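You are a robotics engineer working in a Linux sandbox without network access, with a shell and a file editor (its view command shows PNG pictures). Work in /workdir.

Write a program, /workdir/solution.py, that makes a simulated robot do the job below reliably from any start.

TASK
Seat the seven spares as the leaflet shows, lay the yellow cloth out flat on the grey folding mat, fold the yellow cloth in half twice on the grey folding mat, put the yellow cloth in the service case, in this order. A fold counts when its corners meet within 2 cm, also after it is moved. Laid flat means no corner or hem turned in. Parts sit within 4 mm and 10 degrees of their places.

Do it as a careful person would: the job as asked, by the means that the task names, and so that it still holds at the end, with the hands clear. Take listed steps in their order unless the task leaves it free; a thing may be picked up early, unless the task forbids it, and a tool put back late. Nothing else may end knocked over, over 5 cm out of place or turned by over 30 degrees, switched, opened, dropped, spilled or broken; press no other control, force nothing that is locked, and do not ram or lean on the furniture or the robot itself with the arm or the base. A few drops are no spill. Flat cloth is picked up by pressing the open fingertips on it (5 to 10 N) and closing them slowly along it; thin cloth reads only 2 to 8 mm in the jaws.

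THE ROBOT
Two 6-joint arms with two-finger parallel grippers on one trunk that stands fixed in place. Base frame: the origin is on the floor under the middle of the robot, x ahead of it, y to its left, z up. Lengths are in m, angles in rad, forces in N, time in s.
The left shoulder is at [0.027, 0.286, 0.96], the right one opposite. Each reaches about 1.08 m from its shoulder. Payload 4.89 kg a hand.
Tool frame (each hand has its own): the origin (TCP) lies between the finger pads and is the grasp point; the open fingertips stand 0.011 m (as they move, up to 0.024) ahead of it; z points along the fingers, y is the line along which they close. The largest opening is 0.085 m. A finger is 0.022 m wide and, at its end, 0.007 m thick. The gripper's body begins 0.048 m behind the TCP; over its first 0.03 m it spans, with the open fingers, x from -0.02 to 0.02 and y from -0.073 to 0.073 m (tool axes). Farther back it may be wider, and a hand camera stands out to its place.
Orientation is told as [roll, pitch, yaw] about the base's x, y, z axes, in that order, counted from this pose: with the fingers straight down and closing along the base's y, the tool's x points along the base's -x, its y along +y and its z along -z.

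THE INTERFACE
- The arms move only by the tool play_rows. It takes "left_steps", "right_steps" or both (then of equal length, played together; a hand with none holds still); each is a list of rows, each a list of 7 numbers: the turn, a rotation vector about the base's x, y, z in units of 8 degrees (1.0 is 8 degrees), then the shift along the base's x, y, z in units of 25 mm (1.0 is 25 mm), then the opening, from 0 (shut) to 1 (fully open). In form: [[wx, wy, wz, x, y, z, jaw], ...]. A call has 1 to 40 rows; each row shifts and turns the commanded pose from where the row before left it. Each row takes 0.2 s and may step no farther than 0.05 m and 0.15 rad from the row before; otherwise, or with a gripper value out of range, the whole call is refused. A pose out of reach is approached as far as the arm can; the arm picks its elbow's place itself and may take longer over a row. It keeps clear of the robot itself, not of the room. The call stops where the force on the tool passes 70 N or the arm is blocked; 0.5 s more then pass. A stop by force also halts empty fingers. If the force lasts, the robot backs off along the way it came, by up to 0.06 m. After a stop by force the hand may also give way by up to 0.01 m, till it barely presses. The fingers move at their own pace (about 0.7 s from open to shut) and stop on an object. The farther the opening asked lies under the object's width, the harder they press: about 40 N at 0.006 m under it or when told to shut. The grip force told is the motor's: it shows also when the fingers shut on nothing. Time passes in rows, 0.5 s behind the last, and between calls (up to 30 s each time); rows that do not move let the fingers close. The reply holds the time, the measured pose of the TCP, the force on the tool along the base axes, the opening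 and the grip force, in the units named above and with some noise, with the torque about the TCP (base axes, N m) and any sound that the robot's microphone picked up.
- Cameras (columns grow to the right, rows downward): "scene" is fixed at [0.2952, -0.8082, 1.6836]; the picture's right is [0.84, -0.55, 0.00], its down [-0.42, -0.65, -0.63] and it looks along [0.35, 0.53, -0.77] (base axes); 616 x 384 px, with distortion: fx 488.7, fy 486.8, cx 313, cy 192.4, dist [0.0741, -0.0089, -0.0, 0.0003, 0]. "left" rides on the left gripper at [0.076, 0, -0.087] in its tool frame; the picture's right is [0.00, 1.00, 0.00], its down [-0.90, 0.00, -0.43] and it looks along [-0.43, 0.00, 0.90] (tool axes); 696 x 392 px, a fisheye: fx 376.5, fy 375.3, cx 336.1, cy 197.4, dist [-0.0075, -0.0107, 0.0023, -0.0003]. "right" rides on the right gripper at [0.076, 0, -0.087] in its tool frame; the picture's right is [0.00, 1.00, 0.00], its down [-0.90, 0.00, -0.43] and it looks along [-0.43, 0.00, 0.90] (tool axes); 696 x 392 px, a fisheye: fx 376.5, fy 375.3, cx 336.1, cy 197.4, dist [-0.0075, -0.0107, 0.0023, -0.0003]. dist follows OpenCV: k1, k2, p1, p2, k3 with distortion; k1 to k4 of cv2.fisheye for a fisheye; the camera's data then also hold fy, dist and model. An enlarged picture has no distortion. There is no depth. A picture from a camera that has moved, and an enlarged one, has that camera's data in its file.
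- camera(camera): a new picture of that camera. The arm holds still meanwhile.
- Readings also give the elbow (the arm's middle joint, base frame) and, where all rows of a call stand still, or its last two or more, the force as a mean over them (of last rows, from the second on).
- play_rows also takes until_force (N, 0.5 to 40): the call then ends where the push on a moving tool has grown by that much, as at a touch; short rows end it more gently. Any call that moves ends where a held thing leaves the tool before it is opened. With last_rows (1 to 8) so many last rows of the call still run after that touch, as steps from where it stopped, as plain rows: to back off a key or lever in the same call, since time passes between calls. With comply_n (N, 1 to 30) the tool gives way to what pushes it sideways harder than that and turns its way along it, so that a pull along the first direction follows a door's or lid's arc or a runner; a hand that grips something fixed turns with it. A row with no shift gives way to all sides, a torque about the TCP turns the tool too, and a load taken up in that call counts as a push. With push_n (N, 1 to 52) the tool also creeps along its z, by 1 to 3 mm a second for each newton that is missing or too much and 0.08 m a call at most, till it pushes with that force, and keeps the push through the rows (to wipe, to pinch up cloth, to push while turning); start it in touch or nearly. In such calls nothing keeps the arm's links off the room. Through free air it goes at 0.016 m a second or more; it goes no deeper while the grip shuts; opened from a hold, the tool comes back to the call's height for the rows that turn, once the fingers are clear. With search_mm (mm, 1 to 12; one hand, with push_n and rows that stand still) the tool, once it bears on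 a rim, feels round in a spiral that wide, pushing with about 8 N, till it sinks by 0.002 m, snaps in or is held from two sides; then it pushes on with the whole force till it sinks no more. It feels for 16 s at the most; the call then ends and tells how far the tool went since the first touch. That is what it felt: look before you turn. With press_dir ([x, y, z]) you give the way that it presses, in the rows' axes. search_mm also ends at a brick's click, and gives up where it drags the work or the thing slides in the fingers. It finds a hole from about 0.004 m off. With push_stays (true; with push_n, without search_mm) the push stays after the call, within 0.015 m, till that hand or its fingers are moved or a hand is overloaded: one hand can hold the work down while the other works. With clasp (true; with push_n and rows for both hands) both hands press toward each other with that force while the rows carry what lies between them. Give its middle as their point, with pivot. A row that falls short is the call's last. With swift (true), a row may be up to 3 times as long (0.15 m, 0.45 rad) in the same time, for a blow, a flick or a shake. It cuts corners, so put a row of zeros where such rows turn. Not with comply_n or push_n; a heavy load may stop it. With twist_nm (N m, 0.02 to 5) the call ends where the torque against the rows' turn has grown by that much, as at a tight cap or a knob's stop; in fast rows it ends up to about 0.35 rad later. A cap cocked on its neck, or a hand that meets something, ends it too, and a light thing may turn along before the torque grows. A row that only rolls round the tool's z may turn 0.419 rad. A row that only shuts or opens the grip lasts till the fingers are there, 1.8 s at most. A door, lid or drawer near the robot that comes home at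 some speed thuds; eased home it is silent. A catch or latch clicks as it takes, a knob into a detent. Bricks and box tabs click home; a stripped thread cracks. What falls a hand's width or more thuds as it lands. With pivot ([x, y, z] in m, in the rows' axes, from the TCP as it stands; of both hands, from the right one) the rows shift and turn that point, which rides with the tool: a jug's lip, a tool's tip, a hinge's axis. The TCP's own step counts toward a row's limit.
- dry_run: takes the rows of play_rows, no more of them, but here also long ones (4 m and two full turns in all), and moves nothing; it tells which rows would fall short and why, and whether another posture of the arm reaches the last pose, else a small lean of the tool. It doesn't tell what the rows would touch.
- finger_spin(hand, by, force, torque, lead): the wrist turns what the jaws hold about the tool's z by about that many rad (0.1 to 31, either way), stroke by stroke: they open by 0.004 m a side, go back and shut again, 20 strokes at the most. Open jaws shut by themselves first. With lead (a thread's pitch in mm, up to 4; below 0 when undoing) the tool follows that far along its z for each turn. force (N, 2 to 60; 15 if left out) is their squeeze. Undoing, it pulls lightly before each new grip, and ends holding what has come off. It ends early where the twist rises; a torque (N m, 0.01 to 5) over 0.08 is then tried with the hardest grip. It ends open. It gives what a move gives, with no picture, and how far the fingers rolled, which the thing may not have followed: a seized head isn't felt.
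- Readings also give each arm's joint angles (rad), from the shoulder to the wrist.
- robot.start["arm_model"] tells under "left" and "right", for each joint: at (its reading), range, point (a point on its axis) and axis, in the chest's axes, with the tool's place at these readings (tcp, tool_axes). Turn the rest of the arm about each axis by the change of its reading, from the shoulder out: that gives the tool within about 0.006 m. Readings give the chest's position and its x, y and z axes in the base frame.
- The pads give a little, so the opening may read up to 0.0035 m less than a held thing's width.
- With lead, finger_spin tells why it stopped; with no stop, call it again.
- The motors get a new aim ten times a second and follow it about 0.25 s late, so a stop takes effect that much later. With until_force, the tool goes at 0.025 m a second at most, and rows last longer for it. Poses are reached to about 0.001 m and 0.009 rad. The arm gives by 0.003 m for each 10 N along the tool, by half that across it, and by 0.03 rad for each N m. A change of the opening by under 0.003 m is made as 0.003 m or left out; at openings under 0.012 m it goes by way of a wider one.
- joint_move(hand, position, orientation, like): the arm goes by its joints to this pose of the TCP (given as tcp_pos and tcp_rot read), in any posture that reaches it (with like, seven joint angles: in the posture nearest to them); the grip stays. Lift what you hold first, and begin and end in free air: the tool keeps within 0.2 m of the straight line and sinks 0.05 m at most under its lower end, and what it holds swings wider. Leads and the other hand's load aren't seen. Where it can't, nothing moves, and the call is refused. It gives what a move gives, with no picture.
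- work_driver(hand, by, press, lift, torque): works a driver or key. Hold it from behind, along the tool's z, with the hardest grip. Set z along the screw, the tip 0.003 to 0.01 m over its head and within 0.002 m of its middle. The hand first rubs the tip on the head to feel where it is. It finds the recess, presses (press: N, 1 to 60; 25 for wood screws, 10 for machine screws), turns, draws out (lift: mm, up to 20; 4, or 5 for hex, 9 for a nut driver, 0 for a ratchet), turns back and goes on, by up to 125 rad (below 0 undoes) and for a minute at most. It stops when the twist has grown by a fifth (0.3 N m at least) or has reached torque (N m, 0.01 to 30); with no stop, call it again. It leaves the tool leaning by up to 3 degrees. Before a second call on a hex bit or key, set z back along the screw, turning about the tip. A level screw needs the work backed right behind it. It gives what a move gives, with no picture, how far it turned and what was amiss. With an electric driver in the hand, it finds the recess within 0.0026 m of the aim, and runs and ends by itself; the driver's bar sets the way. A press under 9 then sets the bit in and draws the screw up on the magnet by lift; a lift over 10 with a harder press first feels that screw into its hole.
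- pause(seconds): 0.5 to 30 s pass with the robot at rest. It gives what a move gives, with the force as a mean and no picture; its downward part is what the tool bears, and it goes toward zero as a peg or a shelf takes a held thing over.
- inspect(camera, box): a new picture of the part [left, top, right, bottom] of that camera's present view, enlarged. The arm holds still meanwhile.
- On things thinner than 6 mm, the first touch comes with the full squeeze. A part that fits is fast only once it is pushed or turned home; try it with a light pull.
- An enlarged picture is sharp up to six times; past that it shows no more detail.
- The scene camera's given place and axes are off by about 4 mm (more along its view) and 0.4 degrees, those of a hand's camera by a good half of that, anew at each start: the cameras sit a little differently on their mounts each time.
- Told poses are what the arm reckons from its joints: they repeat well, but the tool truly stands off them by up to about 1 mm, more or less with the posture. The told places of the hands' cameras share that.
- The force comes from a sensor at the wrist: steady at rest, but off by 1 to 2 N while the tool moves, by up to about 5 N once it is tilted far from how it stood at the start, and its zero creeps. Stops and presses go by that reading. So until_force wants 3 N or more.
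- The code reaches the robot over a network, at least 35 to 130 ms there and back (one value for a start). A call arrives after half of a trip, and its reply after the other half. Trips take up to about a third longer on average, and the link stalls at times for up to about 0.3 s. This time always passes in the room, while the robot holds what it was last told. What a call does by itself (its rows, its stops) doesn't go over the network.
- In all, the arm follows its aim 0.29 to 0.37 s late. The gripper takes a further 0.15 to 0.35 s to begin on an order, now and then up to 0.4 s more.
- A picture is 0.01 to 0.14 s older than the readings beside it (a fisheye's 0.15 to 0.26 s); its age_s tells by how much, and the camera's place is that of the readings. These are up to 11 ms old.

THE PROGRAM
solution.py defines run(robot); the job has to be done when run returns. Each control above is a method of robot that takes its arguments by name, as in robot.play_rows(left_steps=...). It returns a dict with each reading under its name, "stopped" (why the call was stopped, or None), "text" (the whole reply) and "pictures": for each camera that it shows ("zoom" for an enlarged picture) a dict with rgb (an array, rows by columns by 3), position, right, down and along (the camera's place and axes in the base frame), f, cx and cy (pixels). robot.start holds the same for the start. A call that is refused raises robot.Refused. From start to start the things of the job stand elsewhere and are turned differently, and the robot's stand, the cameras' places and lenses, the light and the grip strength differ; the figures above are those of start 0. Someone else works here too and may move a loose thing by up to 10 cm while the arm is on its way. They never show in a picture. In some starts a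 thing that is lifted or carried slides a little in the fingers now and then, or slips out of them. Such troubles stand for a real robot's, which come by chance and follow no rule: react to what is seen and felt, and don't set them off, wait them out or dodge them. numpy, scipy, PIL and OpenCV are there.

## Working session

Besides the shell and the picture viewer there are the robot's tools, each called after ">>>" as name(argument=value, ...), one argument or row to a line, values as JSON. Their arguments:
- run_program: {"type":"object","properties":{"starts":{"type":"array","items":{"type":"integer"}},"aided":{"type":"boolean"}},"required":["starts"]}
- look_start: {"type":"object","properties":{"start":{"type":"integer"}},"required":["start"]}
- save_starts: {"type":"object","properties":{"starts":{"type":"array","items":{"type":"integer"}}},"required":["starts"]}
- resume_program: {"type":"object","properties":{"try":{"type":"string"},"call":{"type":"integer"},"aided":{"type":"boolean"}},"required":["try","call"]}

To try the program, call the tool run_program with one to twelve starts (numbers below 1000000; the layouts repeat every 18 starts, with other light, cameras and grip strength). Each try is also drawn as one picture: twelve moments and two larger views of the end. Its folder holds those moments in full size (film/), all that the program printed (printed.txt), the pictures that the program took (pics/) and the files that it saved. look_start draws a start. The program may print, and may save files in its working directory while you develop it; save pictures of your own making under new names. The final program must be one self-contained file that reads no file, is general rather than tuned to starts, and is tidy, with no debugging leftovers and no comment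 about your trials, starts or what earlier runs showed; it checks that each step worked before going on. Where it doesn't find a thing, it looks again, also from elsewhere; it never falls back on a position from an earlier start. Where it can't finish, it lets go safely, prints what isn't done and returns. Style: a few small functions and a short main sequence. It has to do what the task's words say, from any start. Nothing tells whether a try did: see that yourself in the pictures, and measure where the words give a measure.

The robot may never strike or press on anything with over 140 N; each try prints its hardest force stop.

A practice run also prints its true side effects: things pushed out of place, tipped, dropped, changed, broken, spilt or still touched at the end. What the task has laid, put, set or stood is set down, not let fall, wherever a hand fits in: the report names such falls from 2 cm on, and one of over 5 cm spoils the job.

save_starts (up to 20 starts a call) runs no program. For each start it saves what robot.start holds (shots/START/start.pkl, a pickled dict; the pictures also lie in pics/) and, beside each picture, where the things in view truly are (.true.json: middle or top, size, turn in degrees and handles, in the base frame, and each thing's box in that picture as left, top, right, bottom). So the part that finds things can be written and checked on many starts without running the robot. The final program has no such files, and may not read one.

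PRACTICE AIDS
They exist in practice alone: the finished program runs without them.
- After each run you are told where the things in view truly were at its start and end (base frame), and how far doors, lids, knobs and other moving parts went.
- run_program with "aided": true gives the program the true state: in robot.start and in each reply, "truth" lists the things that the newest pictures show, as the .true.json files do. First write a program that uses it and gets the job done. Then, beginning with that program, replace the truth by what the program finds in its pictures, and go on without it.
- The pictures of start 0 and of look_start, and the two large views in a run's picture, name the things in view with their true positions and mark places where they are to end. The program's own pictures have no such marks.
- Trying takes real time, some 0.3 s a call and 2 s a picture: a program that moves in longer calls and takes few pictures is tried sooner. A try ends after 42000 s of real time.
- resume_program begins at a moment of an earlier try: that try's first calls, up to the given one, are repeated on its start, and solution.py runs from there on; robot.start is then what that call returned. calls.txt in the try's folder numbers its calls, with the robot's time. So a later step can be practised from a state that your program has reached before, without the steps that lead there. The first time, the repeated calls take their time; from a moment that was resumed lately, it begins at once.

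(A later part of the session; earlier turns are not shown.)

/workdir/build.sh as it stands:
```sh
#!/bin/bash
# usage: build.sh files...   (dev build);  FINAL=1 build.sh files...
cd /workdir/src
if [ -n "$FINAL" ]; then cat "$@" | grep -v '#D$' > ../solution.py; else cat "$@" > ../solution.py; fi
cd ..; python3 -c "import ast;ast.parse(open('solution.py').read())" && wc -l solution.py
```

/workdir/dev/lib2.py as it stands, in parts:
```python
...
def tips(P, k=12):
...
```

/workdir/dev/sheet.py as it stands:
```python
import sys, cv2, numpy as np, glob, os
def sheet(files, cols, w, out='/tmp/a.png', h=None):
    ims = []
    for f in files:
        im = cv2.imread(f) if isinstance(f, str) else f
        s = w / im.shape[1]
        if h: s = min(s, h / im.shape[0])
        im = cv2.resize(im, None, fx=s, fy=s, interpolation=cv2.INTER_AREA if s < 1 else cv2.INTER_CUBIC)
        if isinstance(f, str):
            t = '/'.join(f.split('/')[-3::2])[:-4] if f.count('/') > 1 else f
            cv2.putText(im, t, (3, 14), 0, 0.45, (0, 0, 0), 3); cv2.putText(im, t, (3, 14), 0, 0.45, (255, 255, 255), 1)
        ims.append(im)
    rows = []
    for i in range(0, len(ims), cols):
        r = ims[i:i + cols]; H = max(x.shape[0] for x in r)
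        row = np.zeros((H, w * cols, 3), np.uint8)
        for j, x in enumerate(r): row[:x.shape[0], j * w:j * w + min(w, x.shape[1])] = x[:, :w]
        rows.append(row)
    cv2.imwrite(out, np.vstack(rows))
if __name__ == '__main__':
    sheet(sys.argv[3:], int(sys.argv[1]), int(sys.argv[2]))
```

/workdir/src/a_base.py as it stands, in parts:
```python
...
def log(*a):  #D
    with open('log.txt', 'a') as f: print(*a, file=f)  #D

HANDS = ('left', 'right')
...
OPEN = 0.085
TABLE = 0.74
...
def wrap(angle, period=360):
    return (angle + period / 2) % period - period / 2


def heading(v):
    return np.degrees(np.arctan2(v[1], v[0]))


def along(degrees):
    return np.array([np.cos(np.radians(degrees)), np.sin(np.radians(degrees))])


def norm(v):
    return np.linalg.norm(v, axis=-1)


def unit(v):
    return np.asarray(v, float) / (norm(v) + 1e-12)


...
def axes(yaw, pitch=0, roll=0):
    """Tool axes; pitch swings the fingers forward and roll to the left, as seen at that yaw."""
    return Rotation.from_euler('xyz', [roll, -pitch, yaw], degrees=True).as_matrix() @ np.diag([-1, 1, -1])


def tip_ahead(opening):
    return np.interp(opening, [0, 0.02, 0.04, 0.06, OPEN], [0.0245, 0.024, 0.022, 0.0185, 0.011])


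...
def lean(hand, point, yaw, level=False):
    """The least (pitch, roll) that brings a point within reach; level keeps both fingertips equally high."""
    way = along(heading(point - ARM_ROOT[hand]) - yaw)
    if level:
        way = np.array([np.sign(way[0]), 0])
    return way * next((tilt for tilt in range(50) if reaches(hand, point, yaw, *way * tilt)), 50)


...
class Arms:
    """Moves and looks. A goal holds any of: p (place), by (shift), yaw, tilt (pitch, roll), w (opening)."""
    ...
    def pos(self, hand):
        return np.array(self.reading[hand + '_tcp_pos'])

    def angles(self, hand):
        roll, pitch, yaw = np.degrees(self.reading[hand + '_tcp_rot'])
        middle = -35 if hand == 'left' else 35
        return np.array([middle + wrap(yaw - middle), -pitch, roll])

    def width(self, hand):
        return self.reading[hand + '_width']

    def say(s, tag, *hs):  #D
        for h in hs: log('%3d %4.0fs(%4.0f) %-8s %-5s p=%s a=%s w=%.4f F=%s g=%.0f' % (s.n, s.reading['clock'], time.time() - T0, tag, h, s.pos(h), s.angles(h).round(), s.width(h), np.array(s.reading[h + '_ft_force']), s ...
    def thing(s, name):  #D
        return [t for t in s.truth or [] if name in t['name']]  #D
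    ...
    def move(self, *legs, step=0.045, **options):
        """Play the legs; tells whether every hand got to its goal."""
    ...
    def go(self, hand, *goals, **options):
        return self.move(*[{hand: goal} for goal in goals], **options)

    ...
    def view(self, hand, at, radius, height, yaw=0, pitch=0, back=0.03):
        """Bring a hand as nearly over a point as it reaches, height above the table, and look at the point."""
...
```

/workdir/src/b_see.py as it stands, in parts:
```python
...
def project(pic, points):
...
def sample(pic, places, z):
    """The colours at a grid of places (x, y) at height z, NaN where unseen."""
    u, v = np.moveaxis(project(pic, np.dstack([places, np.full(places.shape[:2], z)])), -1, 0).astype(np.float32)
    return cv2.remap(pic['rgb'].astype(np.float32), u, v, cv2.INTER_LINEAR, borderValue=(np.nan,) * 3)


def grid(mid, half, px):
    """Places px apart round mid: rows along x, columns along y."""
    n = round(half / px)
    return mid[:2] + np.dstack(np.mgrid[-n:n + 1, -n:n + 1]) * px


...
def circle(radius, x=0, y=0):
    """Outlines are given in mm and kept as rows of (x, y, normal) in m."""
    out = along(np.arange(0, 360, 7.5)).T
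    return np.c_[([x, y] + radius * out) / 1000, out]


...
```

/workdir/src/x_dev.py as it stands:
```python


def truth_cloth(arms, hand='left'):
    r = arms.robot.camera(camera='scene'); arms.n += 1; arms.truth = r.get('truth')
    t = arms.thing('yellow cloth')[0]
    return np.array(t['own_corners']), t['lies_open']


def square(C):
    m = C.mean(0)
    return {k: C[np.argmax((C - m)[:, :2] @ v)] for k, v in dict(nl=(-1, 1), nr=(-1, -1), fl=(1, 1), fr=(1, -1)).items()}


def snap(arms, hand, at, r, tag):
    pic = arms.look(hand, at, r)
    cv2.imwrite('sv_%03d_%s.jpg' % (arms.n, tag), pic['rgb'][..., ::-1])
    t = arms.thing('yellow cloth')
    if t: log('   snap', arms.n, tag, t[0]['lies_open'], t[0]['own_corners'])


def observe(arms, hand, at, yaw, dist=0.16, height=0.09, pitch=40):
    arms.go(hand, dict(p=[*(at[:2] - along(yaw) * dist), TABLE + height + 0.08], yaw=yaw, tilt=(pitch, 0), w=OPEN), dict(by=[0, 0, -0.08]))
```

```bash
cd /workdir; cat runs/025_start2/log.txt; python3 dev/sheet.py 4 400 runs/025_start2/sv_*.jpg
```

```text
   snap 10 half0 0.95 [[0.756, 0.005, 0.748], [0.748, 0.263, 0.768], [0.485, 0.263, 0.743], [0.502, 0.043, 0.743]]
 11  176s( 563) shut     right p=[0.5089 0.0456 0.7678] a=[135.   0.  -0.] w=0.0027 F=[1.4 1.7 6.7] g=37
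 12  178s( 568) lift     right p=[0.5077 0.0443 0.7949] a=[135.   0.   0.] w=0.0027 F=[ 0.4  0.2 -0.5] g=38
   snap 14 lift0 0.96 [[0.754, 0.004, 0.746], [0.747, 0.261, 0.768], [0.484, 0.263, 0.743], [0.504, 0.046, 0.771]]
   snap 18 open0 0.98 [[0.754, 0.004, 0.746], [0.747, 0.261, 0.768], [0.484, 0.263, 0.743], [0.486, 0.024, 0.743]]
   snap 21 left0 0.98 [[0.754, 0.004, 0.746], [0.747, 0.261, 0.768], [0.484, 0.263, 0.743], [0.486, 0.024, 0.743]]
   snap 26 half1 0.98 [[0.754, 0.004, 0.746], [0.747, 0.261, 0.768], [0.484, 0.263, 0.743], [0.496, 0.036, 0.743]]
 27  198s( 619) shut     right p=[0.5015 0.0393 0.7678] a=[135.  -0.  -0.] w=0.0048 F=[1.5 3.7 5.9] g=7
 28  199s( 623) lift     right p=[0.5003 0.0379 0.7942] a=[135.  -0.   0.] w=0.0037 F=[ 0.5 -0.2  0.3] g=4
   snap 30 lift1 0.95 [[0.749, 0.003, 0.744], [0.741, 0.257, 0.768], [0.476, 0.263, 0.743], [0.499, 0.037, 0.77]]
   snap 34 open1 0.97 [[0.749, 0.003, 0.744], [0.741, 0.257, 0.768], [0.476, 0.263, 0.743], [0.481, 0.018, 0.744]]
   snap 37 left1 0.97 [[0.749, 0.003, 0.744], [0.741, 0.257, 0.768], [0.476, 0.263, 0.743], [0.481, 0.018, 0.744]]
   snap 42 half2 0.96 [[0.749, 0.003, 0.744], [0.741, 0.257, 0.768], [0.476, 0.263, 0.743], [0.489, 0.017, 0.743]]
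 43  215s( 660) shut     right p=[0.5057 0.0426 0.7682] a=[135.  -0.   0.] w=0.0020 F=[-1.3 -2.5  5.4] g=38
 44  216s( 665) lift     right p=[0.5058 0.0427 0.7956] a=[135.  -0.   0.] w=0.0020 F=[ 0.  -0.4 -0.5] g=37
   snap 46 lift2 0.95 [[0.749, 0.003, 0.744], [0.741, 0.257, 0.768], [0.476, 0.263, 0.743], [0.499, 0.033, 0.751]]
   snap 50 open2 0.96 [[0.749, 0.003, 0.744], [0.741, 0.257, 0.768], [0.476, 0.263, 0.743], [0.5, 0.028, 0.743]]
   snap 53 left2 0.96 [[0.749, 0.003, 0.744], [0.741, 0.257, 0.768], [0.476, 0.263, 0.743], [0.5, 0.028, 0.743]]
   snap 59 half3 0.95 [[0.749, 0.003, 0.744], [0.741, 0.257, 0.768], [0.476, 0.263, 0.743], [0.498, 0.023, 0.743]]
 60  235s( 700) shut     right p=[0.5202 0.0427 0.7682] a=[90. -0.  0.] w=0.0007 F=[-1.8 -0.7  6.5] g=38
 61  236s( 704) lift     right p=[0.5203 0.0424 0.7956] a=[90. -0. -0.] w=0.0007 F=[ 0.  -0.1  0.5] g=38
   snap 63 lift3 0.95 [[0.747, 0.0, 0.745], [0.741, 0.257, 0.768], [0.476, 0.263, 0.743], [0.505, 0.028, 0.75]]
   snap 67 open3 0.95 [[0.747, 0.0, 0.745], [0.741, 0.257, 0.768], [0.476, 0.263, 0.743], [0.502, 0.025, 0.743]]
   snap 70 left3 0.95 [[0.747, 0.0, 0.745], [0.741, 0.257, 0.768], [0.476, 0.263, 0.743], [0.502, 0.025, 0.743]]
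   snap 75 half4 0.95 [[0.747, 0.0, 0.745], [0.741, 0.257, 0.768], [0.475, 0.263, 0.743], [0.502, 0.025, 0.743]]
 76  253s( 743) shut     right p=[0.5136 0.0392 0.7686] a=[90. -0. -0.] w=0.0020 F=[-2.3 -0.1  5.6] g=38
 77  254s( 748) lift     right p=[0.5138 0.0391 0.7962] a=[90. -0. -0.] w=0.0020 F=[ 0.4 -0.2 -0.1] g=38
   snap 79 lift4 0.94 [[0.744, -0.002, 0.744], [0.74, 0.255, 0.768], [0.474, 0.262, 0.743], [0.509, 0.029, 0.756]]
   snap 83 open4 0.96 [[0.744, -0.002, 0.744], [0.74, 0.255, 0.768], [0.473, 0.261, 0.743], [0.5, 0.029, 0.743]]
   snap 86 left4 0.96 [[0.744, -0.002, 0.744], [0.74, 0.255, 0.768], [0.473, 0.261, 0.743], [0.5, 0.029, 0.743]]
```

View /tmp/a.png

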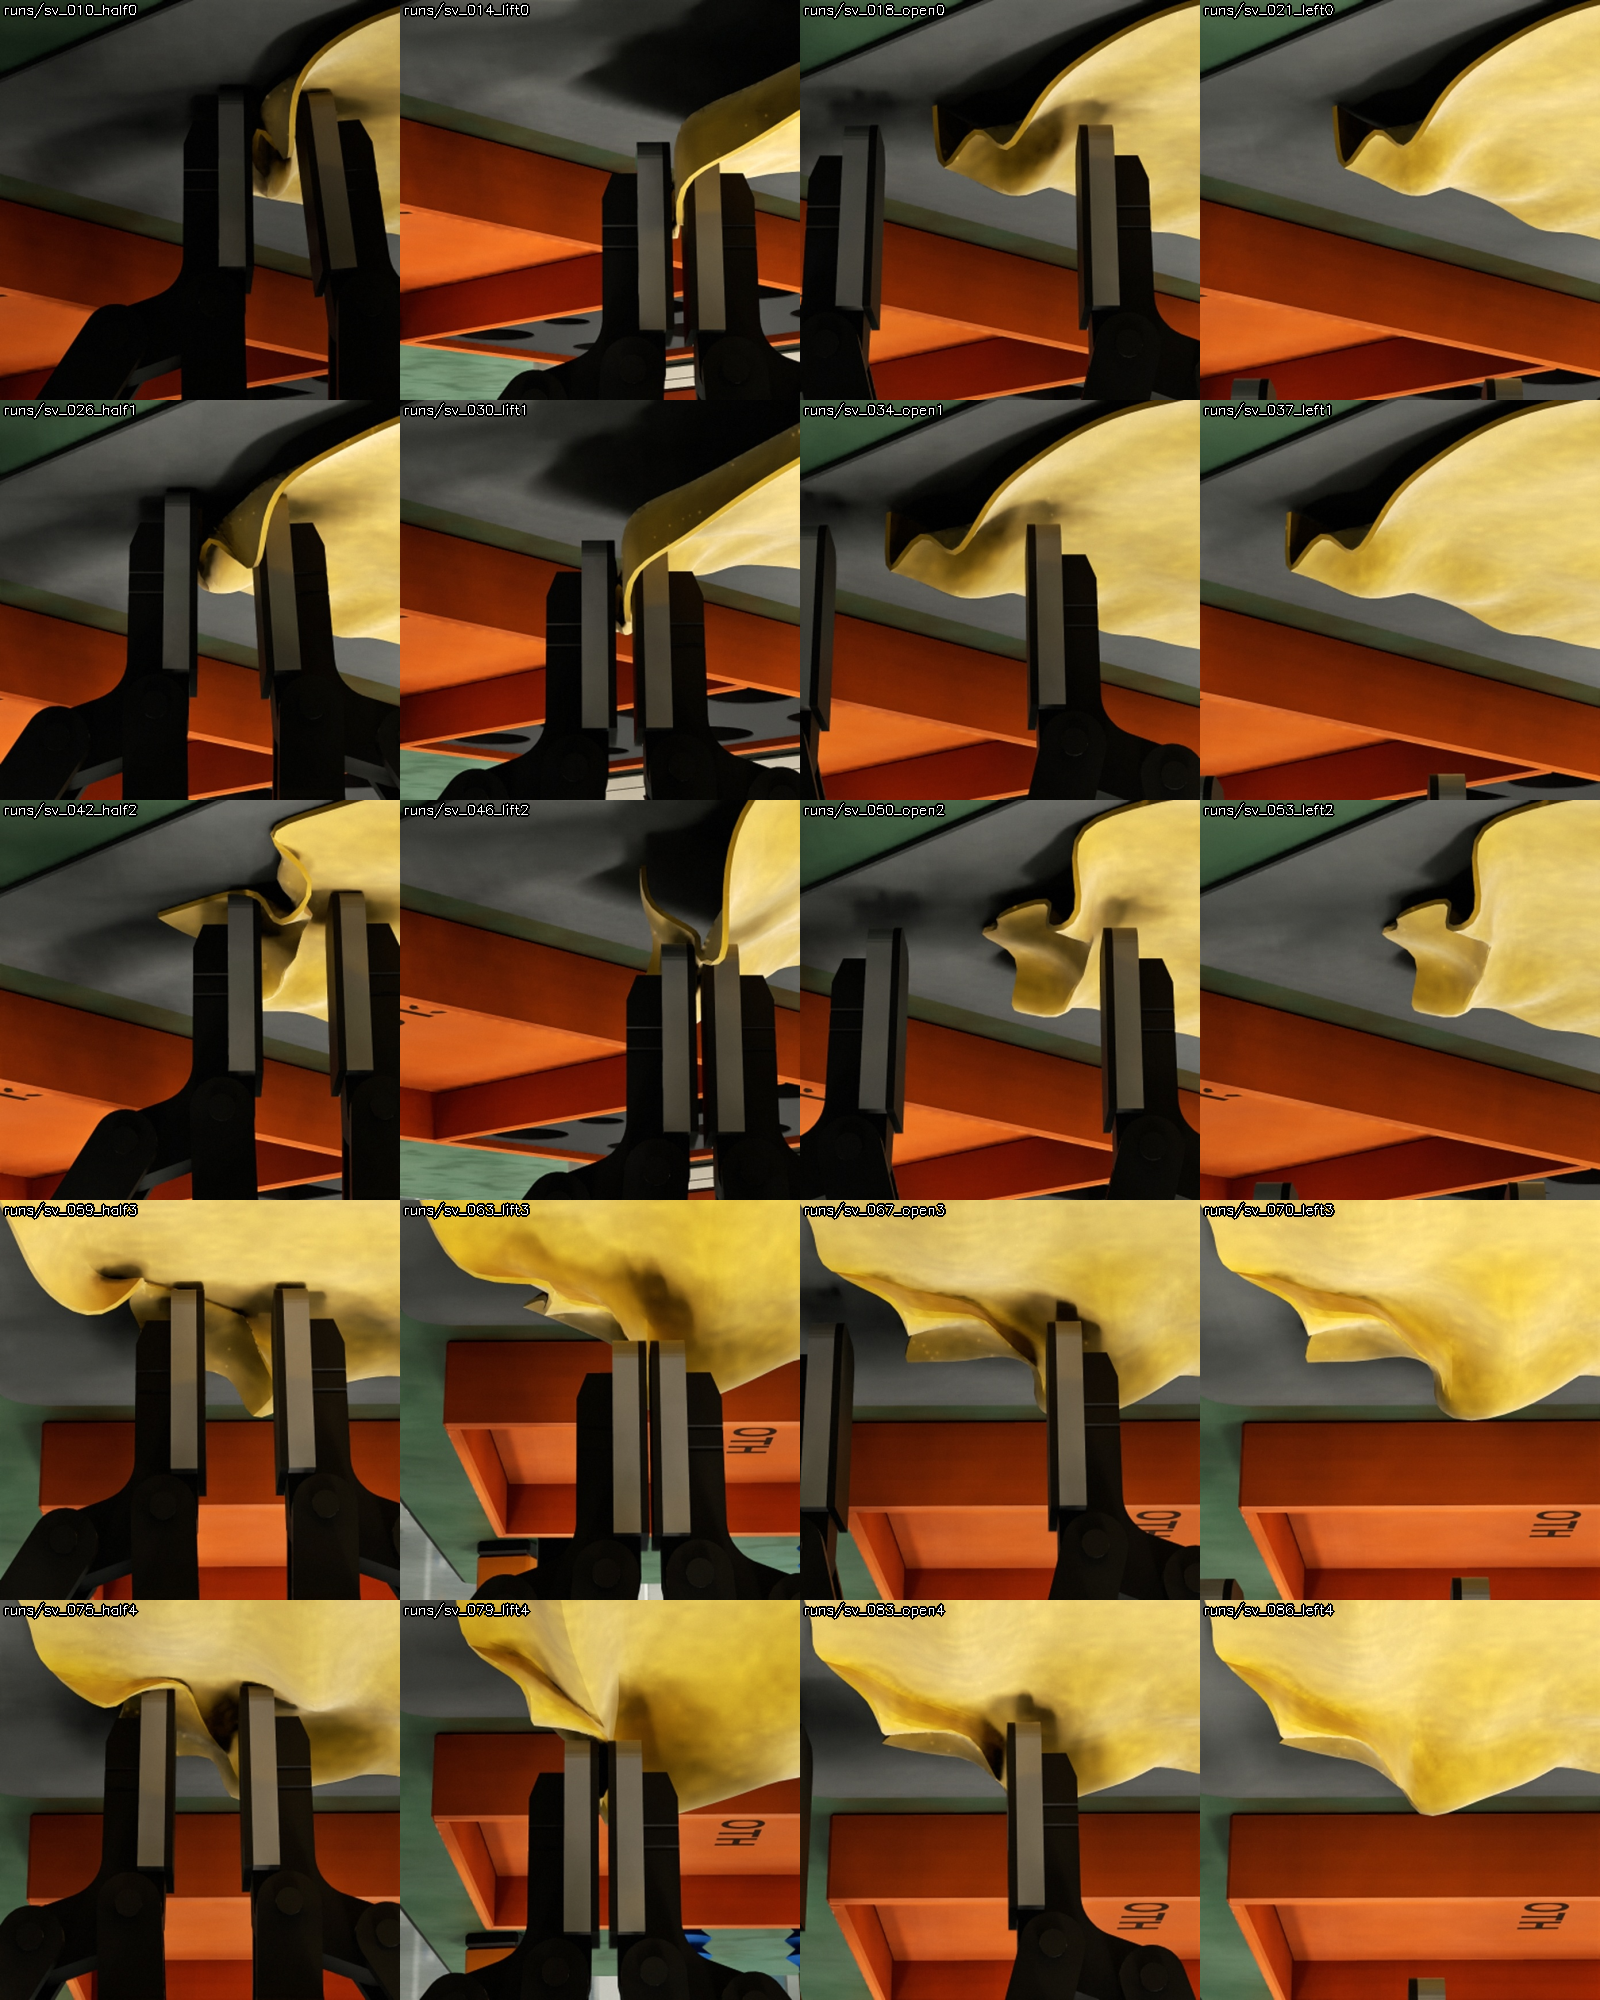

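```bash
cd /workdir; cat >> src/x_dev.py <<'E'


def topview(arms, mat, tag, side=True):
    arms.move({'right': dict(p=[mat[0] - 0.15, mat[1] - 0.36, 1.0], yaw=0)})
    pic = arms.view('left', np.r_[mat[:2], MAT_TOP], 0.23, 0.36, 0, back=0.06)
    im = np.nan_to_num(sample(pic, grid(mat, 0.2, 0.0005), 0.744)).astype(np.uint8)[..., ::-1].copy()
    t = arms.thing('yellow cloth')[0]; C = np.array(t['own_corners'])
    for j, c in enumerate(C):
        q = ((c[:2] - mat[:2]) / 0.0005 + 400)[::-1].astype(int); cv2.circle(im, tuple(q), 4, (0, 0, 255), -1); cv2.putText(im, '%d' % round((c[2] - 0.743) * 1000), tuple(q + [6, -6]), 0, 0.8, (255, 0, 0), 2)
    cv2.imwrite('sv_%03d_%s.jpg' % (arms.n, tag), im)
    pickle.dump((pic, t, mat), open('sv_%03d_%s.pkl' % (arms.n, tag), 'wb'))
    log('   top', arms.n, tag, t['lies_open'], C.tolist(), 'sides', norm(C - np.roll(C, 1, 0)).round(3), 'diag', norm(C - np.roll(C, 2, 0))[:2].round(3))
    if side: sideview(arms, np.r_[C.mean(0)[:2], 0.75], tag)
    return C


def sideview(arms, p, tag, r=0.17):
    sc = arms.lens.get('scene')
    if sc is None: sc = arms.lens['scene'] = arms.robot.camera(camera='scene')['pictures']['scene']; arms.n += 1
    uv = project(sc, p); s = r / norm(p - sc['position']) * sc['f']
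    b = np.clip([uv[0] - s * 1.2, uv[1] - s * 1.2, uv[0] + s * 1.2, uv[1] + s * 1.2], 0, [616, 384, 616, 384])
    r = arms.robot.inspect(camera='scene', box=[int(v) for v in b]); arms.n += 1; arms.truth = r.get('truth')
    cv2.imwrite('sv_%03d_%s_s.jpg' % (arms.n, tag), r['pictures']['zoom']['rgb'][..., ::-1])
    log('   side', arms.n, tag, [t['own_corners'] for t in arms.thing('yellow cloth')])
MAT_TOP = TABLE + 0.002
E
cat > src/x_prim.py <<'E'


SIDE = {'left': 1, 'right': -1}
L = 0.272


def grip_pose(hand, at, yaw, opening, z):
    """The pose in which the fingertips stand level at height z, either side of a point."""
    tilt = lean(hand, np.r_[at, z + 0.05], yaw, level=True)
    frame = axes(yaw, *tilt)
    return dict(p=np.r_[at, z + 0.011 * abs(frame[2, 0])] - frame[:, 2] * tip_ahead(opening), yaw=yaw, tilt=tilt, w=opening)


def raised(goals, dz):
    return {hand: {**goal, 'p': goal['p'] + [0, 0, dz]} for hand, goal in goals.items()}


def rest(hands, n):
    return {**{hand: {} for hand in hands}, 'n': n}


def plough(arms, spots, w=0.036, gap=0.003, z=0.743, push=7):
    """spots: hand -> (edge point, outward direction)"""
    goals = {h: grip_pose(h, at + out * (gap - w / 2), -SIDE[h] * 90 + wrap(heading(out) + 90 + SIDE[h] * 90, 180), w, z) for h, (at, out) in spots.items()}
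    arms.move(raised(goals, 0.06), {**raised(goals, 0.003), 'step': 0.02})
    arms.move(rest(goals, 4), {**{h: dict(by=[*(-out * (w - 0.014) / 2), 0], w=0.014) for h, (_, out) in spots.items()}, 'n': 4},
              {h: dict(w=0) for h in goals}, push_n=push)
    arms.say('shut', *goals)
    arms.move({h: dict(by=[0, 0, 0.03]) for h in goals}, step=0.015); arms.say('lift', *goals)
    return all(arms.width(h) > 0.0006 for h in goals)


def sweep(arms, tips, depth, z, w=0.022, past=0.012):
    """tips: hand -> (where the tip is to lie, outward direction)"""
    yaw = {h: arms.angles(h)[0] for h in tips}
    pose = lambda d, w: {h: grip_pose(h, at + out * d, yaw[h], w, z) for h, (at, out) in tips.items()}
    arms.move(pose(-depth, 0), rest(tips, 1), step=0.01); arms.say('down', *tips)
    arms.move({**pose(-depth + w / 2, w), 'n': 3}, rest(tips, 2), pose(past + w / 2, w), step=0.008); arms.say('swept', *tips)
    arms.move({h: dict(by=[0, 0, 0.06]) for h in tips}, step=0.03)
E
cat > src/m_x2.py <<'E'


def edge_lay(arms, mat, centre, depth):
    edge = mat[0] - 0.218
    def both(x, d, z, yaw=90):
        return {h: dict(p=[x, centre[1] + s * d / 2, z], yaw=-s * yaw, tilt=lean(h, np.array([x, centre[1] + s * d / 2, z]), -s * yaw, True)) for h, s in SIDE.items()}
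    d = arms.pos('left')[1] - arms.pos('right')[1]; x = arms.pos('left')[0]
    arms.move(both(x + 0.08, d, 0.95), both(edge + 0.05, d, 1.08), step=0.04)
    arms.move(both(edge + 0.05, 0.33, 1.08), step=0.005, until_force=3); arms.say('taut', *HANDS)
    d = arms.pos('left')[1] - arms.pos('right')[1]; log('   span', d); d -= 0.005
    sideview(arms, np.r_[edge + 0.05, centre[1], 0.95], 'hang', 0.2)
    x = centre[0] + L / 2 - depth * 0.707
    arms.move(both(edge - 0.04, d, 1.08), both(edge - 0.04, d, 0.82), step=0.04)
    arms.move(both(edge + 0.04, d, 0.80), both(x - 0.08, d, 0.79), both(x, d, 0.78, 45), step=0.03)
    outs = {h: unit([1, s]) for h, s in SIDE.items()}
    sweep(arms, {h: (np.array([x, centre[1] + s * d / 2]) + outs[h] * depth, outs[h]) for h, s in SIDE.items()}, depth, 0.7465)


def run(robot):
    arms = Arms(robot); mat = np.array([0.638, 0.143, 0]); centre = mat[:2] + [-0.015, 0.01]
    C = topview(arms, mat, 'start')
    for k in range(2):
        Q = square(C)
        if plough(arms, {'left': (Q['nl'][:2], unit([-1, 1])), 'right': (Q['nr'][:2], unit([-1, -1]))}, gap=0.005):
            edge_lay(arms, mat, centre, 0.031)
        else:
            arms.move({h: dict(w=0.04) for h in HANDS}, {h: dict(by=[0, 0, 0.05]) for h in HANDS})
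        C = topview(arms, mat, 'round%d' % k)
E
./build.sh a_base.py b_see.py x_dev.py x_prim.py m_x2.py
```

```text
446 solution.py
```

>>> resume_program(
  try="010_start2",
  call=66,
  aided=true,
)

```text
start 2: the program ran to its end; ended at 229 s after 40 calls; force stops 0; side effects: none; picture: runs/026_start2/film.png
truly, at the start (base frame, m): oil bottle middle [0.721, -0.407, 0.782], turned 119.0 degrees; grease pot middle [0.813, -0.306, 0.762], turned 61.0 degrees; filter cartridge middle [0.666, -0.454, 0.764], turned -89.0 degrees; spare relay middle [0.462, -0.425, 0.762], turned 104.0 degrees; shock absorber middle [0.487, -0.337, 0.77], turned 34.0 degrees; suction cup middle [0.615, -0.368, 0.761], turned 58.0 degrees; suction cup middle [0.552, -0.362, 0.761], turned -19.0 degrees; yellow cloth middle [0.602, 0.429, 0.756], its own corners [[0.614, 0.514, 0.741], [0.58, 0.437, 0.741], [0.576, 0.295, 0.743], [0.517, 0.454, 0.744]], 29% lying open; grey folding mat top [0.638, 0.143, 0.742], turned -90.0 degrees; case top [0.561, -0.15, 0.744], turned -90.0 degrees; service case middle [0.62, -0.15, 0.752], turned -90.0 degrees
truly, at the end (base frame, m): oil bottle middle [0.721, -0.407, 0.782], turned 119.0 degrees; grease pot middle [0.813, -0.306, 0.762], turned 61.0 degrees; filter cartridge middle [0.666, -0.454, 0.764], turned -89.0 degrees; spare relay middle [0.462, -0.425, 0.762], turned 104.0 degrees; shock absorber middle [0.487, -0.337, 0.77], turned 34.0 degrees; suction cup middle [0.615, -0.368, 0.761], turned 58.0 degrees; suction cup middle [0.552, -0.362, 0.761], turned -19.0 degrees; yellow cloth middle [0.632, 0.148, 0.744], its own corners [[0.776, 0.013, 0.743], [0.76, 0.279, 0.757], [0.489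, 0.278, 0.743], [0.503, 0.019, 0.743]], 99% lying open; grey folding mat top [0.638, 0.143, 0.742], turned -90.0 degrees; case top [0.561, -0.15, 0.744], turned -90.0 degrees; service case middle [0.62, -0.15, 0.752], turned -90.0 degrees
```

```bash
cd /workdir; R=$(ls -d runs/* | tail -1); cat $R/log.txt; python3 dev/sheet.py 4 480 $R/sv_*.jpg
```

```text
   top 6 start 0.96 [[0.756, 0.005, 0.748], [0.748, 0.263, 0.768], [0.485, 0.264, 0.743], [0.486, 0.023, 0.743]] sides [0.271 0.259 0.264 0.241] diag [0.375 0.356]
   side 8 start [[[0.756, 0.005, 0.748], [0.748, 0.263, 0.768], [0.485, 0.264, 0.743], [0.486, 0.023, 0.743]]]
 10  170s( 513) shut     left  p=[0.5014 0.2476 0.7684] a=[-135.    0.    0.] w=0.0020 F=[ 0.  -0.9  1.6] g=37
 10  170s( 513) shut     right p=[0.5044 0.0412 0.7679] a=[135.  -0.  -0.] w=0.0024 F=[-0.1  1.6  6.6] g=38
 11  172s( 520) lift     left  p=[0.5015 0.2475 0.7948] a=[-135.    0.   -0.] w=0.0020 F=[ 0.8 -0.9  0.3] g=38
 11  172s( 520) lift     right p=[0.5031 0.0399 0.7946] a=[135.  -0.   0.] w=0.0024 F=[-0.5  0.3 -0.4] g=38
 13  176s( 542) taut     left  p=[0.4704 0.2576 1.0811] a=[-90.   0.   0.] w=0.0020 F=[ 0.8 -4.7  0.5] g=38
 13  176s( 542) taut     right p=[0.4699 0.0481 1.081 ] a=[90.  0.  0.] w=0.0024 F=[0.  4.  0.8] g=38
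   span 0.2095
   side 14 hang [[[0.47, 0.015, 0.824], [0.491, 0.274, 0.827], [0.47, 0.254, 1.057], [0.469, 0.052, 1.059]]]
 17  184s( 586) down     left  p=[0.7372 0.2547 0.7751] a=[-45.   0.   0.] w=0.0024 F=[-1.3 -8.2  8.8] g=38
 17  184s( 586) down     right p=[0.7383 0.0515 0.7749] a=[45.  0.  0.] w=0.0024 F=[1.1 4.9 6.2] g=38
 18  187s( 600) swept    left  p=[0.7741 0.296  0.7676] a=[-45.  -1.   0.] w=0.0221 F=[-1.7 -2.7  4.1] g=1
 18  187s( 600) swept    right p=[0.7736 0.0129 0.769 ] a=[45. -0.  0.] w=0.0235 F=[-3.8  5.8  5.9] g=3
   top 23 round0 0.95 [[0.525, 0.009, 0.749], [0.523, 0.28, 0.743], [0.789, 0.271, 0.759], [0.779, 0.02, 0.755]] sides [0.254 0.271 0.267 0.251] diag [0.372 0.365]
   side 24 round0 [[[0.525, 0.009, 0.749], [0.523, 0.28, 0.743], [0.789, 0.271, 0.759], [0.779, 0.02, 0.755]]]
 26  203s( 625) shut     left  p=[0.5388 0.263  0.7677] a=[-135.    0.    0.] w=0.0020 F=[1.7 0.3 2.1] g=38
 26  203s( 625) shut     right p=[0.5413 0.026  0.768 ] a=[135.  -0.  -1.] w=0.0017 F=[-0.3  1.9  8.2] g=38
 27  205s( 632) lift     left  p=[0.5387 0.2629 0.7952] a=[-135.    0.    0.] w=0.0020 F=[ 0.8 -0.9  0.4] g=38
 27  205s( 632) lift     right p=[0.5405 0.0253 0.7939] a=[135.  -0.  -0.] w=0.0017 F=[ 0.1  1.  -0.6] g=38
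 29  209s( 652) taut     left  p=[0.4701 0.2799 1.0801] a=[-90.  -0.  -0.] w=0.0020 F=[ 1.  -1.4  0.2] g=38
 29  209s( 652) taut     right p=[0.4704 0.0261 1.0805] a=[90.  0.  0.] w=0.0017 F=[ 0.3  1.3 -0.2] g=38
   span 0.25379999999999997
   side 30 hang [[[0.47, 0.022, 1.061], [0.47, 0.279, 1.058], [0.483, 0.319, 0.821], [0.474, 0.07, 0.798]]]
 33  218s( 686) down     left  p=[0.7372 0.2774 0.7711] a=[-45.  -0.   0.] w=0.0020 F=[ 0.5 -1.2  1.3] g=38
 33  218s( 686) down     right p=[0.7374 0.0288 0.774 ] a=[45.  0.  0.] w=0.0017 F=[-2.9  0.2  6.7] g=38
 34  220s( 694) swept    left  p=[0.7753 0.3162 0.7701] a=[-45.   0.   0.] w=0.0221 F=[ 0.6 -1.1  0.2] g=0
 34  220s( 694) swept    right p=[ 0.7753 -0.0107  0.7669] a=[45. -0.  0.] w=0.0221 F=[-0.2  0.4  0.2] g=0
   top 39 round1 0.99 [[0.776, 0.013, 0.743], [0.76, 0.279, 0.757], [0.489, 0.278, 0.743], [0.503, 0.019, 0.743]] sides [0.273 0.267 0.271 0.259] diag [0.391 0.366]
   side 40 round1 [[[0.776, 0.013, 0.743], [0.76, 0.279, 0.757], [0.489, 0.278, 0.743], [0.503, 0.019, 0.743]]]
```

View /tmp/a.png

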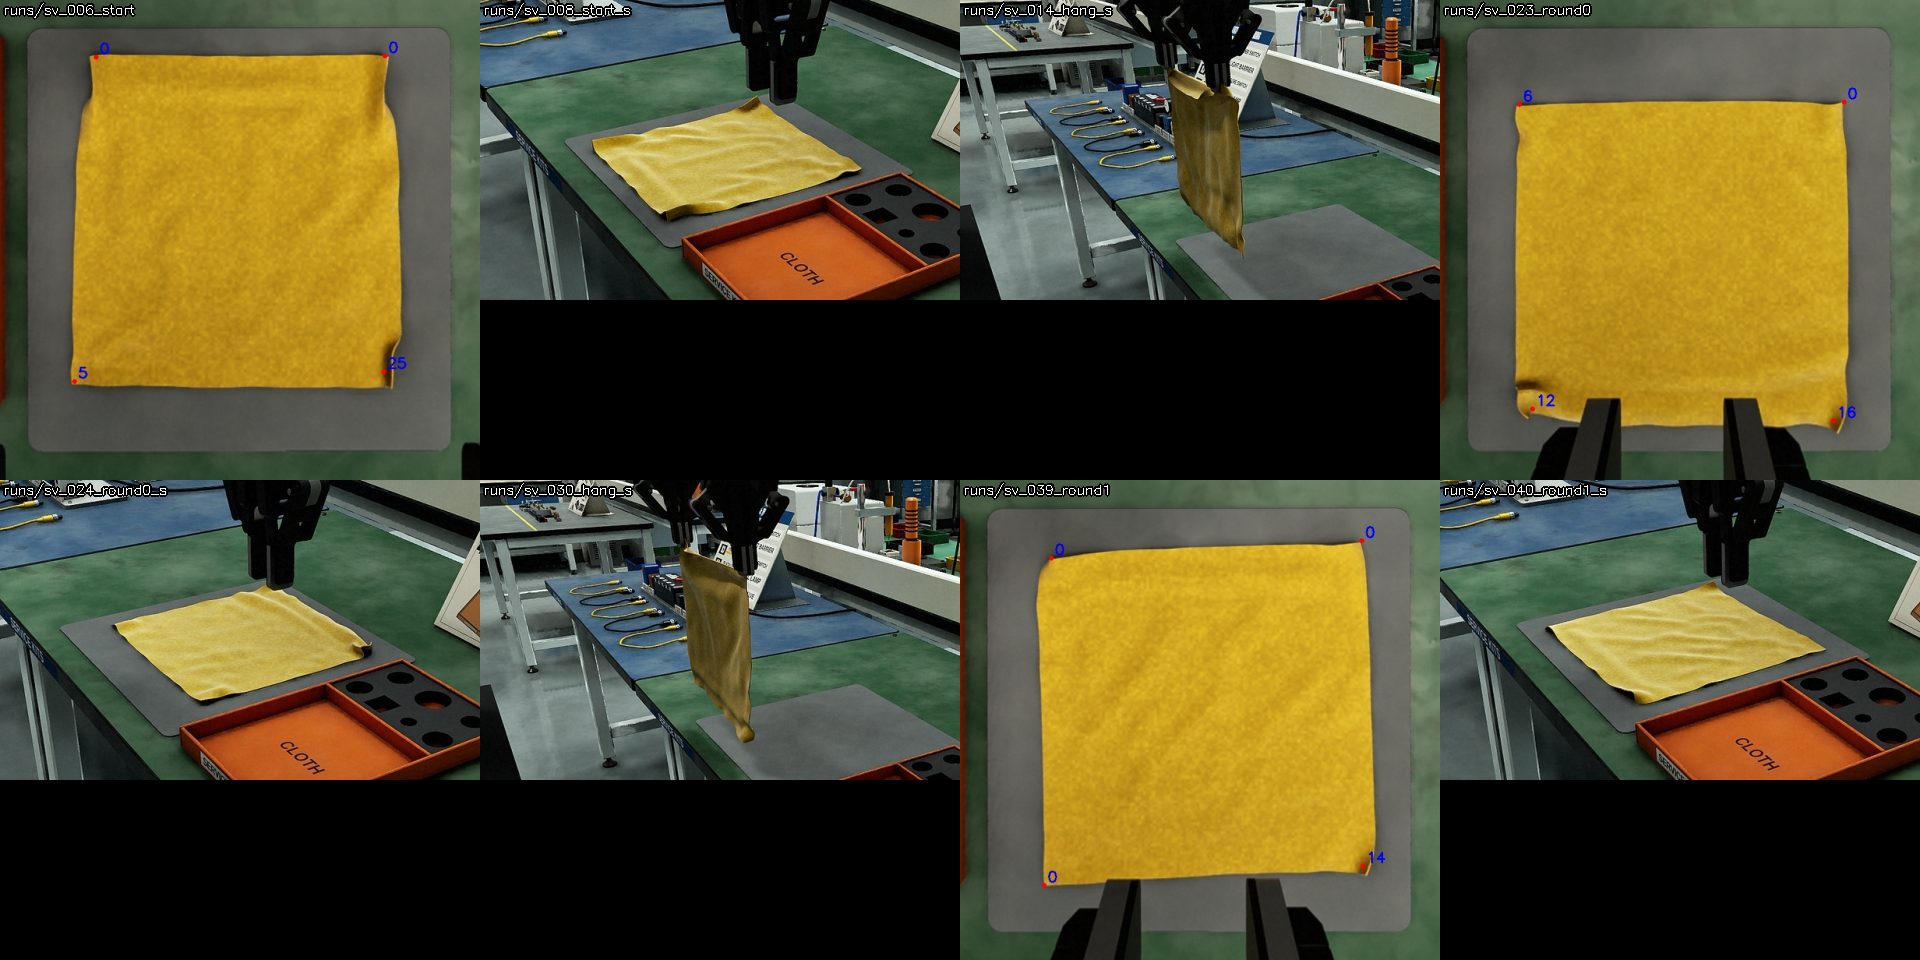

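```bash
cd /workdir; tail -3 runs/026_start2/calls.txt | cut -c1-150; python3 - <<'E'
import re
s=open('src/x_prim.py').read()
a=s.index('def sweep')
s=s[:a]+'''def sweep(arms, tips, depth, z, w=0.022, past=0.012, down=0.002):
    """tips: hand -> (where the tip is to lie, outward direction)"""
    yaw = {h: arms.angles(h)[0] for h in tips}
    pose = lambda d, w, z: {h: grip_pose(h, at + out * d, yaw[h], w, z) for h, (at, out) in tips.items()}
    arms.move(pose(-depth, 0, z + down), {**pose(-depth + w / 2, w, z + down), 'n': 3}, rest(tips, 2), pose(-0.01 + w / 2, w, z), pose(past + w / 2, w, z), rest(tips, 1),
              {h: dict(by=[0, 0, 0.06]) for h in tips} | {'step': 0.03}, step=0.008); arms.say('swept', *tips)
'''
open('src/x_prim.py','w').write(s)
s=open('src/x_dev.py').read()
s=s.replace("arms.move({'right': dict(p=[mat[0] - 0.15, mat[1] - 0.36, 1.0], yaw=0)})","arms.move({'right': dict(p=[mat[0] - 0.15, mat[1] - 0.36, 1.0], yaw=0), 'left': dict(w=OPEN, by=[0, 0, 0.1])})")
open('src/x_dev.py','w').write(s)
E
cat > src/m_x3.py <<'E'


def fold_two(arms, Q, w=0.03, gap=0.004):
    src = {'left': Q['fl'][:2], 'right': Q['fr'][:2]}; dst = {'left': Q['nl'][:2], 'right': Q['nr'][:2]}
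    if not plough(arms, {h: (src[h], unit([1, s])) for h, s in SIDE.items()}, w=w, gap=gap):
        log('no grip'); return
    depth = w - gap
    a = {h: src[h] - unit([1, s]) * depth for h, s in SIDE.items()}; b = {h: dst[h] - unit([-1, s]) * depth for h, s in SIDE.items()}
    def at(f, z, turn):
        return {h: grip_pose(h, a[h] + f * (b[h] - a[h]), -s * (45 + turn), 0, MAT_TOP + z) for h, s in SIDE.items()}
    arms.move(at(0.2, 0.07, 15), at(0.45, 0.095, 45), step=0.02)
    sideview(arms, np.r_[(a['left'] + b['right']) / 2, 0.78], 'mid')
    arms.move(at(0.8, 0.045, 75), at(1, 0.016, 90), step=0.015); arms.say('over', *HANDS)
    sideview(arms, np.r_[(a['left'] + b['right']) / 2, 0.78], 'over')
    sweep(arms, {h: (dst[h], unit([-1, s])) for h, s in SIDE.items()}, depth, 0.7485, down=0.004)


def run(robot):
    arms = Arms(robot); mat = np.array([0.638, 0.143, 0])
    C, _ = truth_cloth(arms)
    fold_two(arms, square(C))
    C = topview(arms, mat, 'fold1')
E
./build.sh a_base.py b_see.py x_dev.py x_prim.py m_x3.py
```

```text
104 228.4 s pause
105 228.5 s inspect
106 228.6 s inspect
439 solution.py
```

>>> resume_program(
  try="026_start2",
  call=106,
  aided=true,
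)

```text
start 2: the program ran to its end; ended at 243 s after 12 calls; force stops 0; side effects: none; picture: runs/027_start2/film.png
truly, at the start (base frame, m): oil bottle middle [0.721, -0.407, 0.782], turned 119.0 degrees; grease pot middle [0.813, -0.306, 0.762], turned 61.0 degrees; filter cartridge middle [0.666, -0.454, 0.764], turned -89.0 degrees; spare relay middle [0.462, -0.425, 0.762], turned 104.0 degrees; shock absorber middle [0.487, -0.337, 0.77], turned 34.0 degrees; suction cup middle [0.615, -0.368, 0.761], turned 58.0 degrees; suction cup middle [0.552, -0.362, 0.761], turned -19.0 degrees; yellow cloth middle [0.602, 0.429, 0.756], its own corners [[0.614, 0.514, 0.741], [0.58, 0.437, 0.741], [0.576, 0.295, 0.743], [0.517, 0.454, 0.744]], 29% lying open; grey folding mat top [0.638, 0.143, 0.742], turned -90.0 degrees; case top [0.561, -0.15, 0.744], turned -90.0 degrees; service case middle [0.62, -0.15, 0.752], turned -90.0 degrees
truly, at the end (base frame, m): oil bottle middle [0.721, -0.407, 0.782], turned 119.0 degrees; grease pot middle [0.813, -0.306, 0.762], turned 61.0 degrees; filter cartridge middle [0.666, -0.454, 0.764], turned -89.0 degrees; spare relay middle [0.462, -0.425, 0.762], turned 104.0 degrees; shock absorber middle [0.487, -0.337, 0.77], turned 34.0 degrees; suction cup middle [0.615, -0.368, 0.761], turned 58.0 degrees; suction cup middle [0.552, -0.362, 0.761], turned -19.0 degrees; yellow cloth middle [0.633, 0.149, 0.744], its own corners [[0.774, 0.016, 0.747], [0.758, 0.276, 0.76], [0.49, 0.278, 0.743], [0.504, 0.018, 0.743]], 99% lying open; grey folding mat top [0.638, 0.143, 0.742], turned -90.0 degrees; case top [0.561, -0.15, 0.744], turned -90.0 degrees; service case middle [0.62, -0.15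, 0.752], turned -90.0 degrees
```

```bash
cd /workdir; R=$(ls -d runs/* | tail -1); cat $R/log.txt; python3 dev/sheet.py 4 480 $R/sv_*.jpg
```

```text
  5  235s( 198) shut     left  p=[0.7467 0.2652 0.7674] a=[-45.   0.  -0.] w=0.0017 F=[-1.4 -0.3  6.7] g=38
  5  235s( 198) shut     right p=[0.7632 0.0266 0.7684] a=[45.  0. -0.] w=0.0000 F=[-1.6 -1.2  6.8] g=31
  6  237s( 203) lift     left  p=[0.747  0.2657 0.7933] a=[-45.   0.  -0.] w=0.0017 F=[1.4 0.  0.3] g=38
  6  237s( 203) lift     right p=[0.7629 0.0267 0.7945] a=[45.  0.  0.] w=0.0000 F=[0.1 0.1 0.5] g=31
no grip
   top 10 fold1 0.99 [[0.774, 0.016, 0.747], [0.758, 0.276, 0.76], [0.49, 0.278, 0.743], [0.504, 0.018, 0.743]] sides [0.27  0.261 0.269 0.26 ] diag [0.386 0.362]
   side 12 fold1 [[[0.774, 0.016, 0.747], [0.758, 0.276, 0.76], [0.49, 0.278, 0.743], [0.504, 0.018, 0.743]]]
```

View /tmp/a.png

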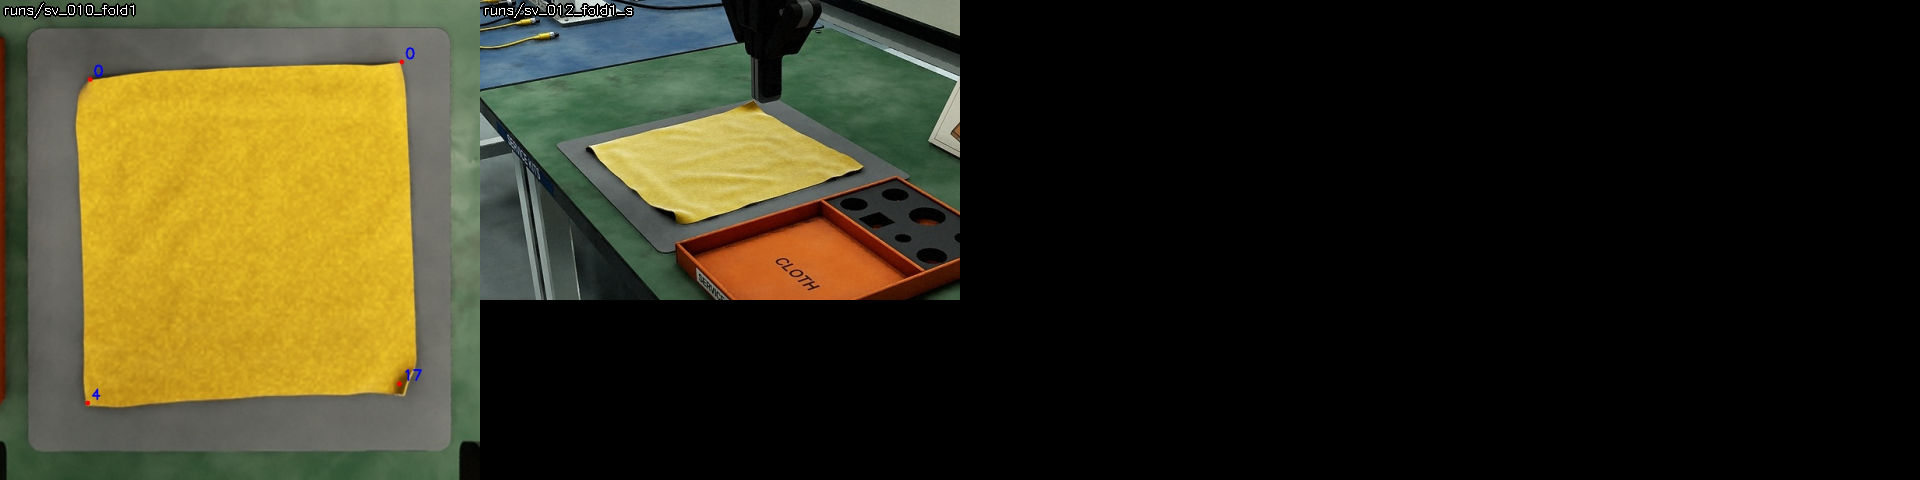

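```bash
cd /workdir; cat > src/m_x4.py <<'E'


def run(robot):
    arms = Arms(robot); h = 'right'
    C, _ = truth_cloth(arms); Q = square(C)
    arms.go('left', dict(p=[0.5, 0.3, 1.0], yaw=0))
    c = Q['fr'][:2]; out = unit([1, -1])
    observe(arms, 'left', c, -135, dist=0.15, height=0.08, pitch=42) if 0 else None
    trials = [('fr', unit([1, -1]), 0.03, 0.004, 0), ('fr', unit([1, -1]), 0.03, 0.004, 4), ('nr', unit([-1, -1]), 0.03, 0.004, 4)]
    for k, (name, out, w, gap, tilt) in enumerate(trials):
        c = Q[name][:2]
        if k == 0: observe(arms, 'left', c, -120, dist=0.17, height=0.09, pitch=40)
        if k == 2: observe(arms, 'left', c, -50, dist=0.17, height=0.09, pitch=40)
        yaw = 90 + wrap(heading(out), 180)
        g = grip_pose(h, c + out * (gap - w / 2), yaw, w, 0.743); g['tilt'] = g['tilt'] + [0, -tilt * np.sign(along(yaw + 90) @ out)]
        arms.go(h, {**g, 'p': g['p'] + [0, 0, 0.05]}); arms.go(h, {**g, 'p': g['p'] + [0, 0, 0.003]}, step=0.02)
        P = np.r_[c - out * 0.012, 0.75]
        arms.move({h: {}, 'n': 4}, push_n=7, push_stays=True); arms.say('press', h); log('   T', arms.reading[h + '_wrist_torque'])
        snap(arms, 'left', P, 0.035, 'press%d' % k)
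        arms.move({h: dict(by=[*(-out * (w - 0.014) / 2), 0], w=0.014), 'n': 4}, push_n=7, push_stays=True); arms.say('half', h)
        snap(arms, 'left', P, 0.035, 'half%d' % k)
        arms.move({h: dict(w=0)}, push_n=7); arms.say('shut', h)
        snap(arms, 'left', P, 0.035, 'shut%d' % k)
        arms.go(h, dict(by=[0, 0, 0.03]), step=0.015); arms.say('lift', h)
        snap(arms, 'left', P + [0, 0, 0.015], 0.035, 'lift%d' % k)
        arms.go(h, dict(by=[0, 0, -0.022]), step=0.015)
        arms.move({h: dict(by=[*(out * 0.02), 0], w=0.04), 'n': 4}, {h: {}, 'n': 2})
        arms.go(h, dict(by=[0, 0, 0.05]))
        snap(arms, 'left', P, 0.035, 'left%d' % k)
        Q = square(np.array(arms.thing('yellow cloth')[0]['own_corners']))
E
sed -i "s/cv2.imwrite('sv_%03d_%s.jpg' % (arms.n, tag), pic\['rgb'\]\[..., ::-1\])/cv2.imwrite('sv_%03d_%s.jpg' % (arms.n, tag), pic['rgb'][::-1, ::-1, ::-1])/" src/x_dev.py
./build.sh a_base.py b_see.py x_dev.py x_prim.py m_x4.py
```

```text
447 solution.py
```

>>> resume_program(
  try="026_start2",
  call=106,
  aided=true,
)

```text
start 2: the program ran to its end; ended at 304 s after 63 calls; force stops 0; side effects: none; picture: runs/028_start2/film.png
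truly, at the start (base frame, m): oil bottle middle [0.721, -0.407, 0.782], turned 119.0 degrees; grease pot middle [0.813, -0.306, 0.762], turned 61.0 degrees; filter cartridge middle [0.666, -0.454, 0.764], turned -89.0 degrees; spare relay middle [0.462, -0.425, 0.762], turned 104.0 degrees; shock absorber middle [0.487, -0.337, 0.77], turned 34.0 degrees; suction cup middle [0.615, -0.368, 0.761], turned 58.0 degrees; suction cup middle [0.552, -0.362, 0.761], turned -19.0 degrees; yellow cloth middle [0.602, 0.429, 0.756], its own corners [[0.614, 0.514, 0.741], [0.58, 0.437, 0.741], [0.576, 0.295, 0.743], [0.517, 0.454, 0.744]], 29% lying open; grey folding mat top [0.638, 0.143, 0.742], turned -90.0 degrees; case top [0.561, -0.15, 0.744], turned -90.0 degrees; service case middle [0.62, -0.15, 0.752], turned -90.0 degrees
truly, at the end (base frame, m): oil bottle middle [0.721, -0.407, 0.782], turned 119.0 degrees; grease pot middle [0.813, -0.306, 0.762], turned 61.0 degrees; filter cartridge middle [0.666, -0.454, 0.764], turned -89.0 degrees; spare relay middle [0.462, -0.425, 0.762], turned 104.0 degrees; shock absorber middle [0.487, -0.337, 0.77], turned 34.0 degrees; suction cup middle [0.615, -0.368, 0.761], turned 58.0 degrees; suction cup middle [0.552, -0.362, 0.761], turned -19.0 degrees; yellow cloth middle [0.634, 0.146, 0.744], its own corners [[0.775, 0.019, 0.749], [0.763, 0.275, 0.757], [0.492, 0.276, 0.743], [0.511, 0.02, 0.744]], 98% lying open; grey folding mat top [0.638, 0.143, 0.742], turned -90.0 degrees; case top [0.561, -0.15, 0.744], turned -90.0 degrees; service case middle [0.62, -0.15, 0.752], turned -90.0 degrees
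```

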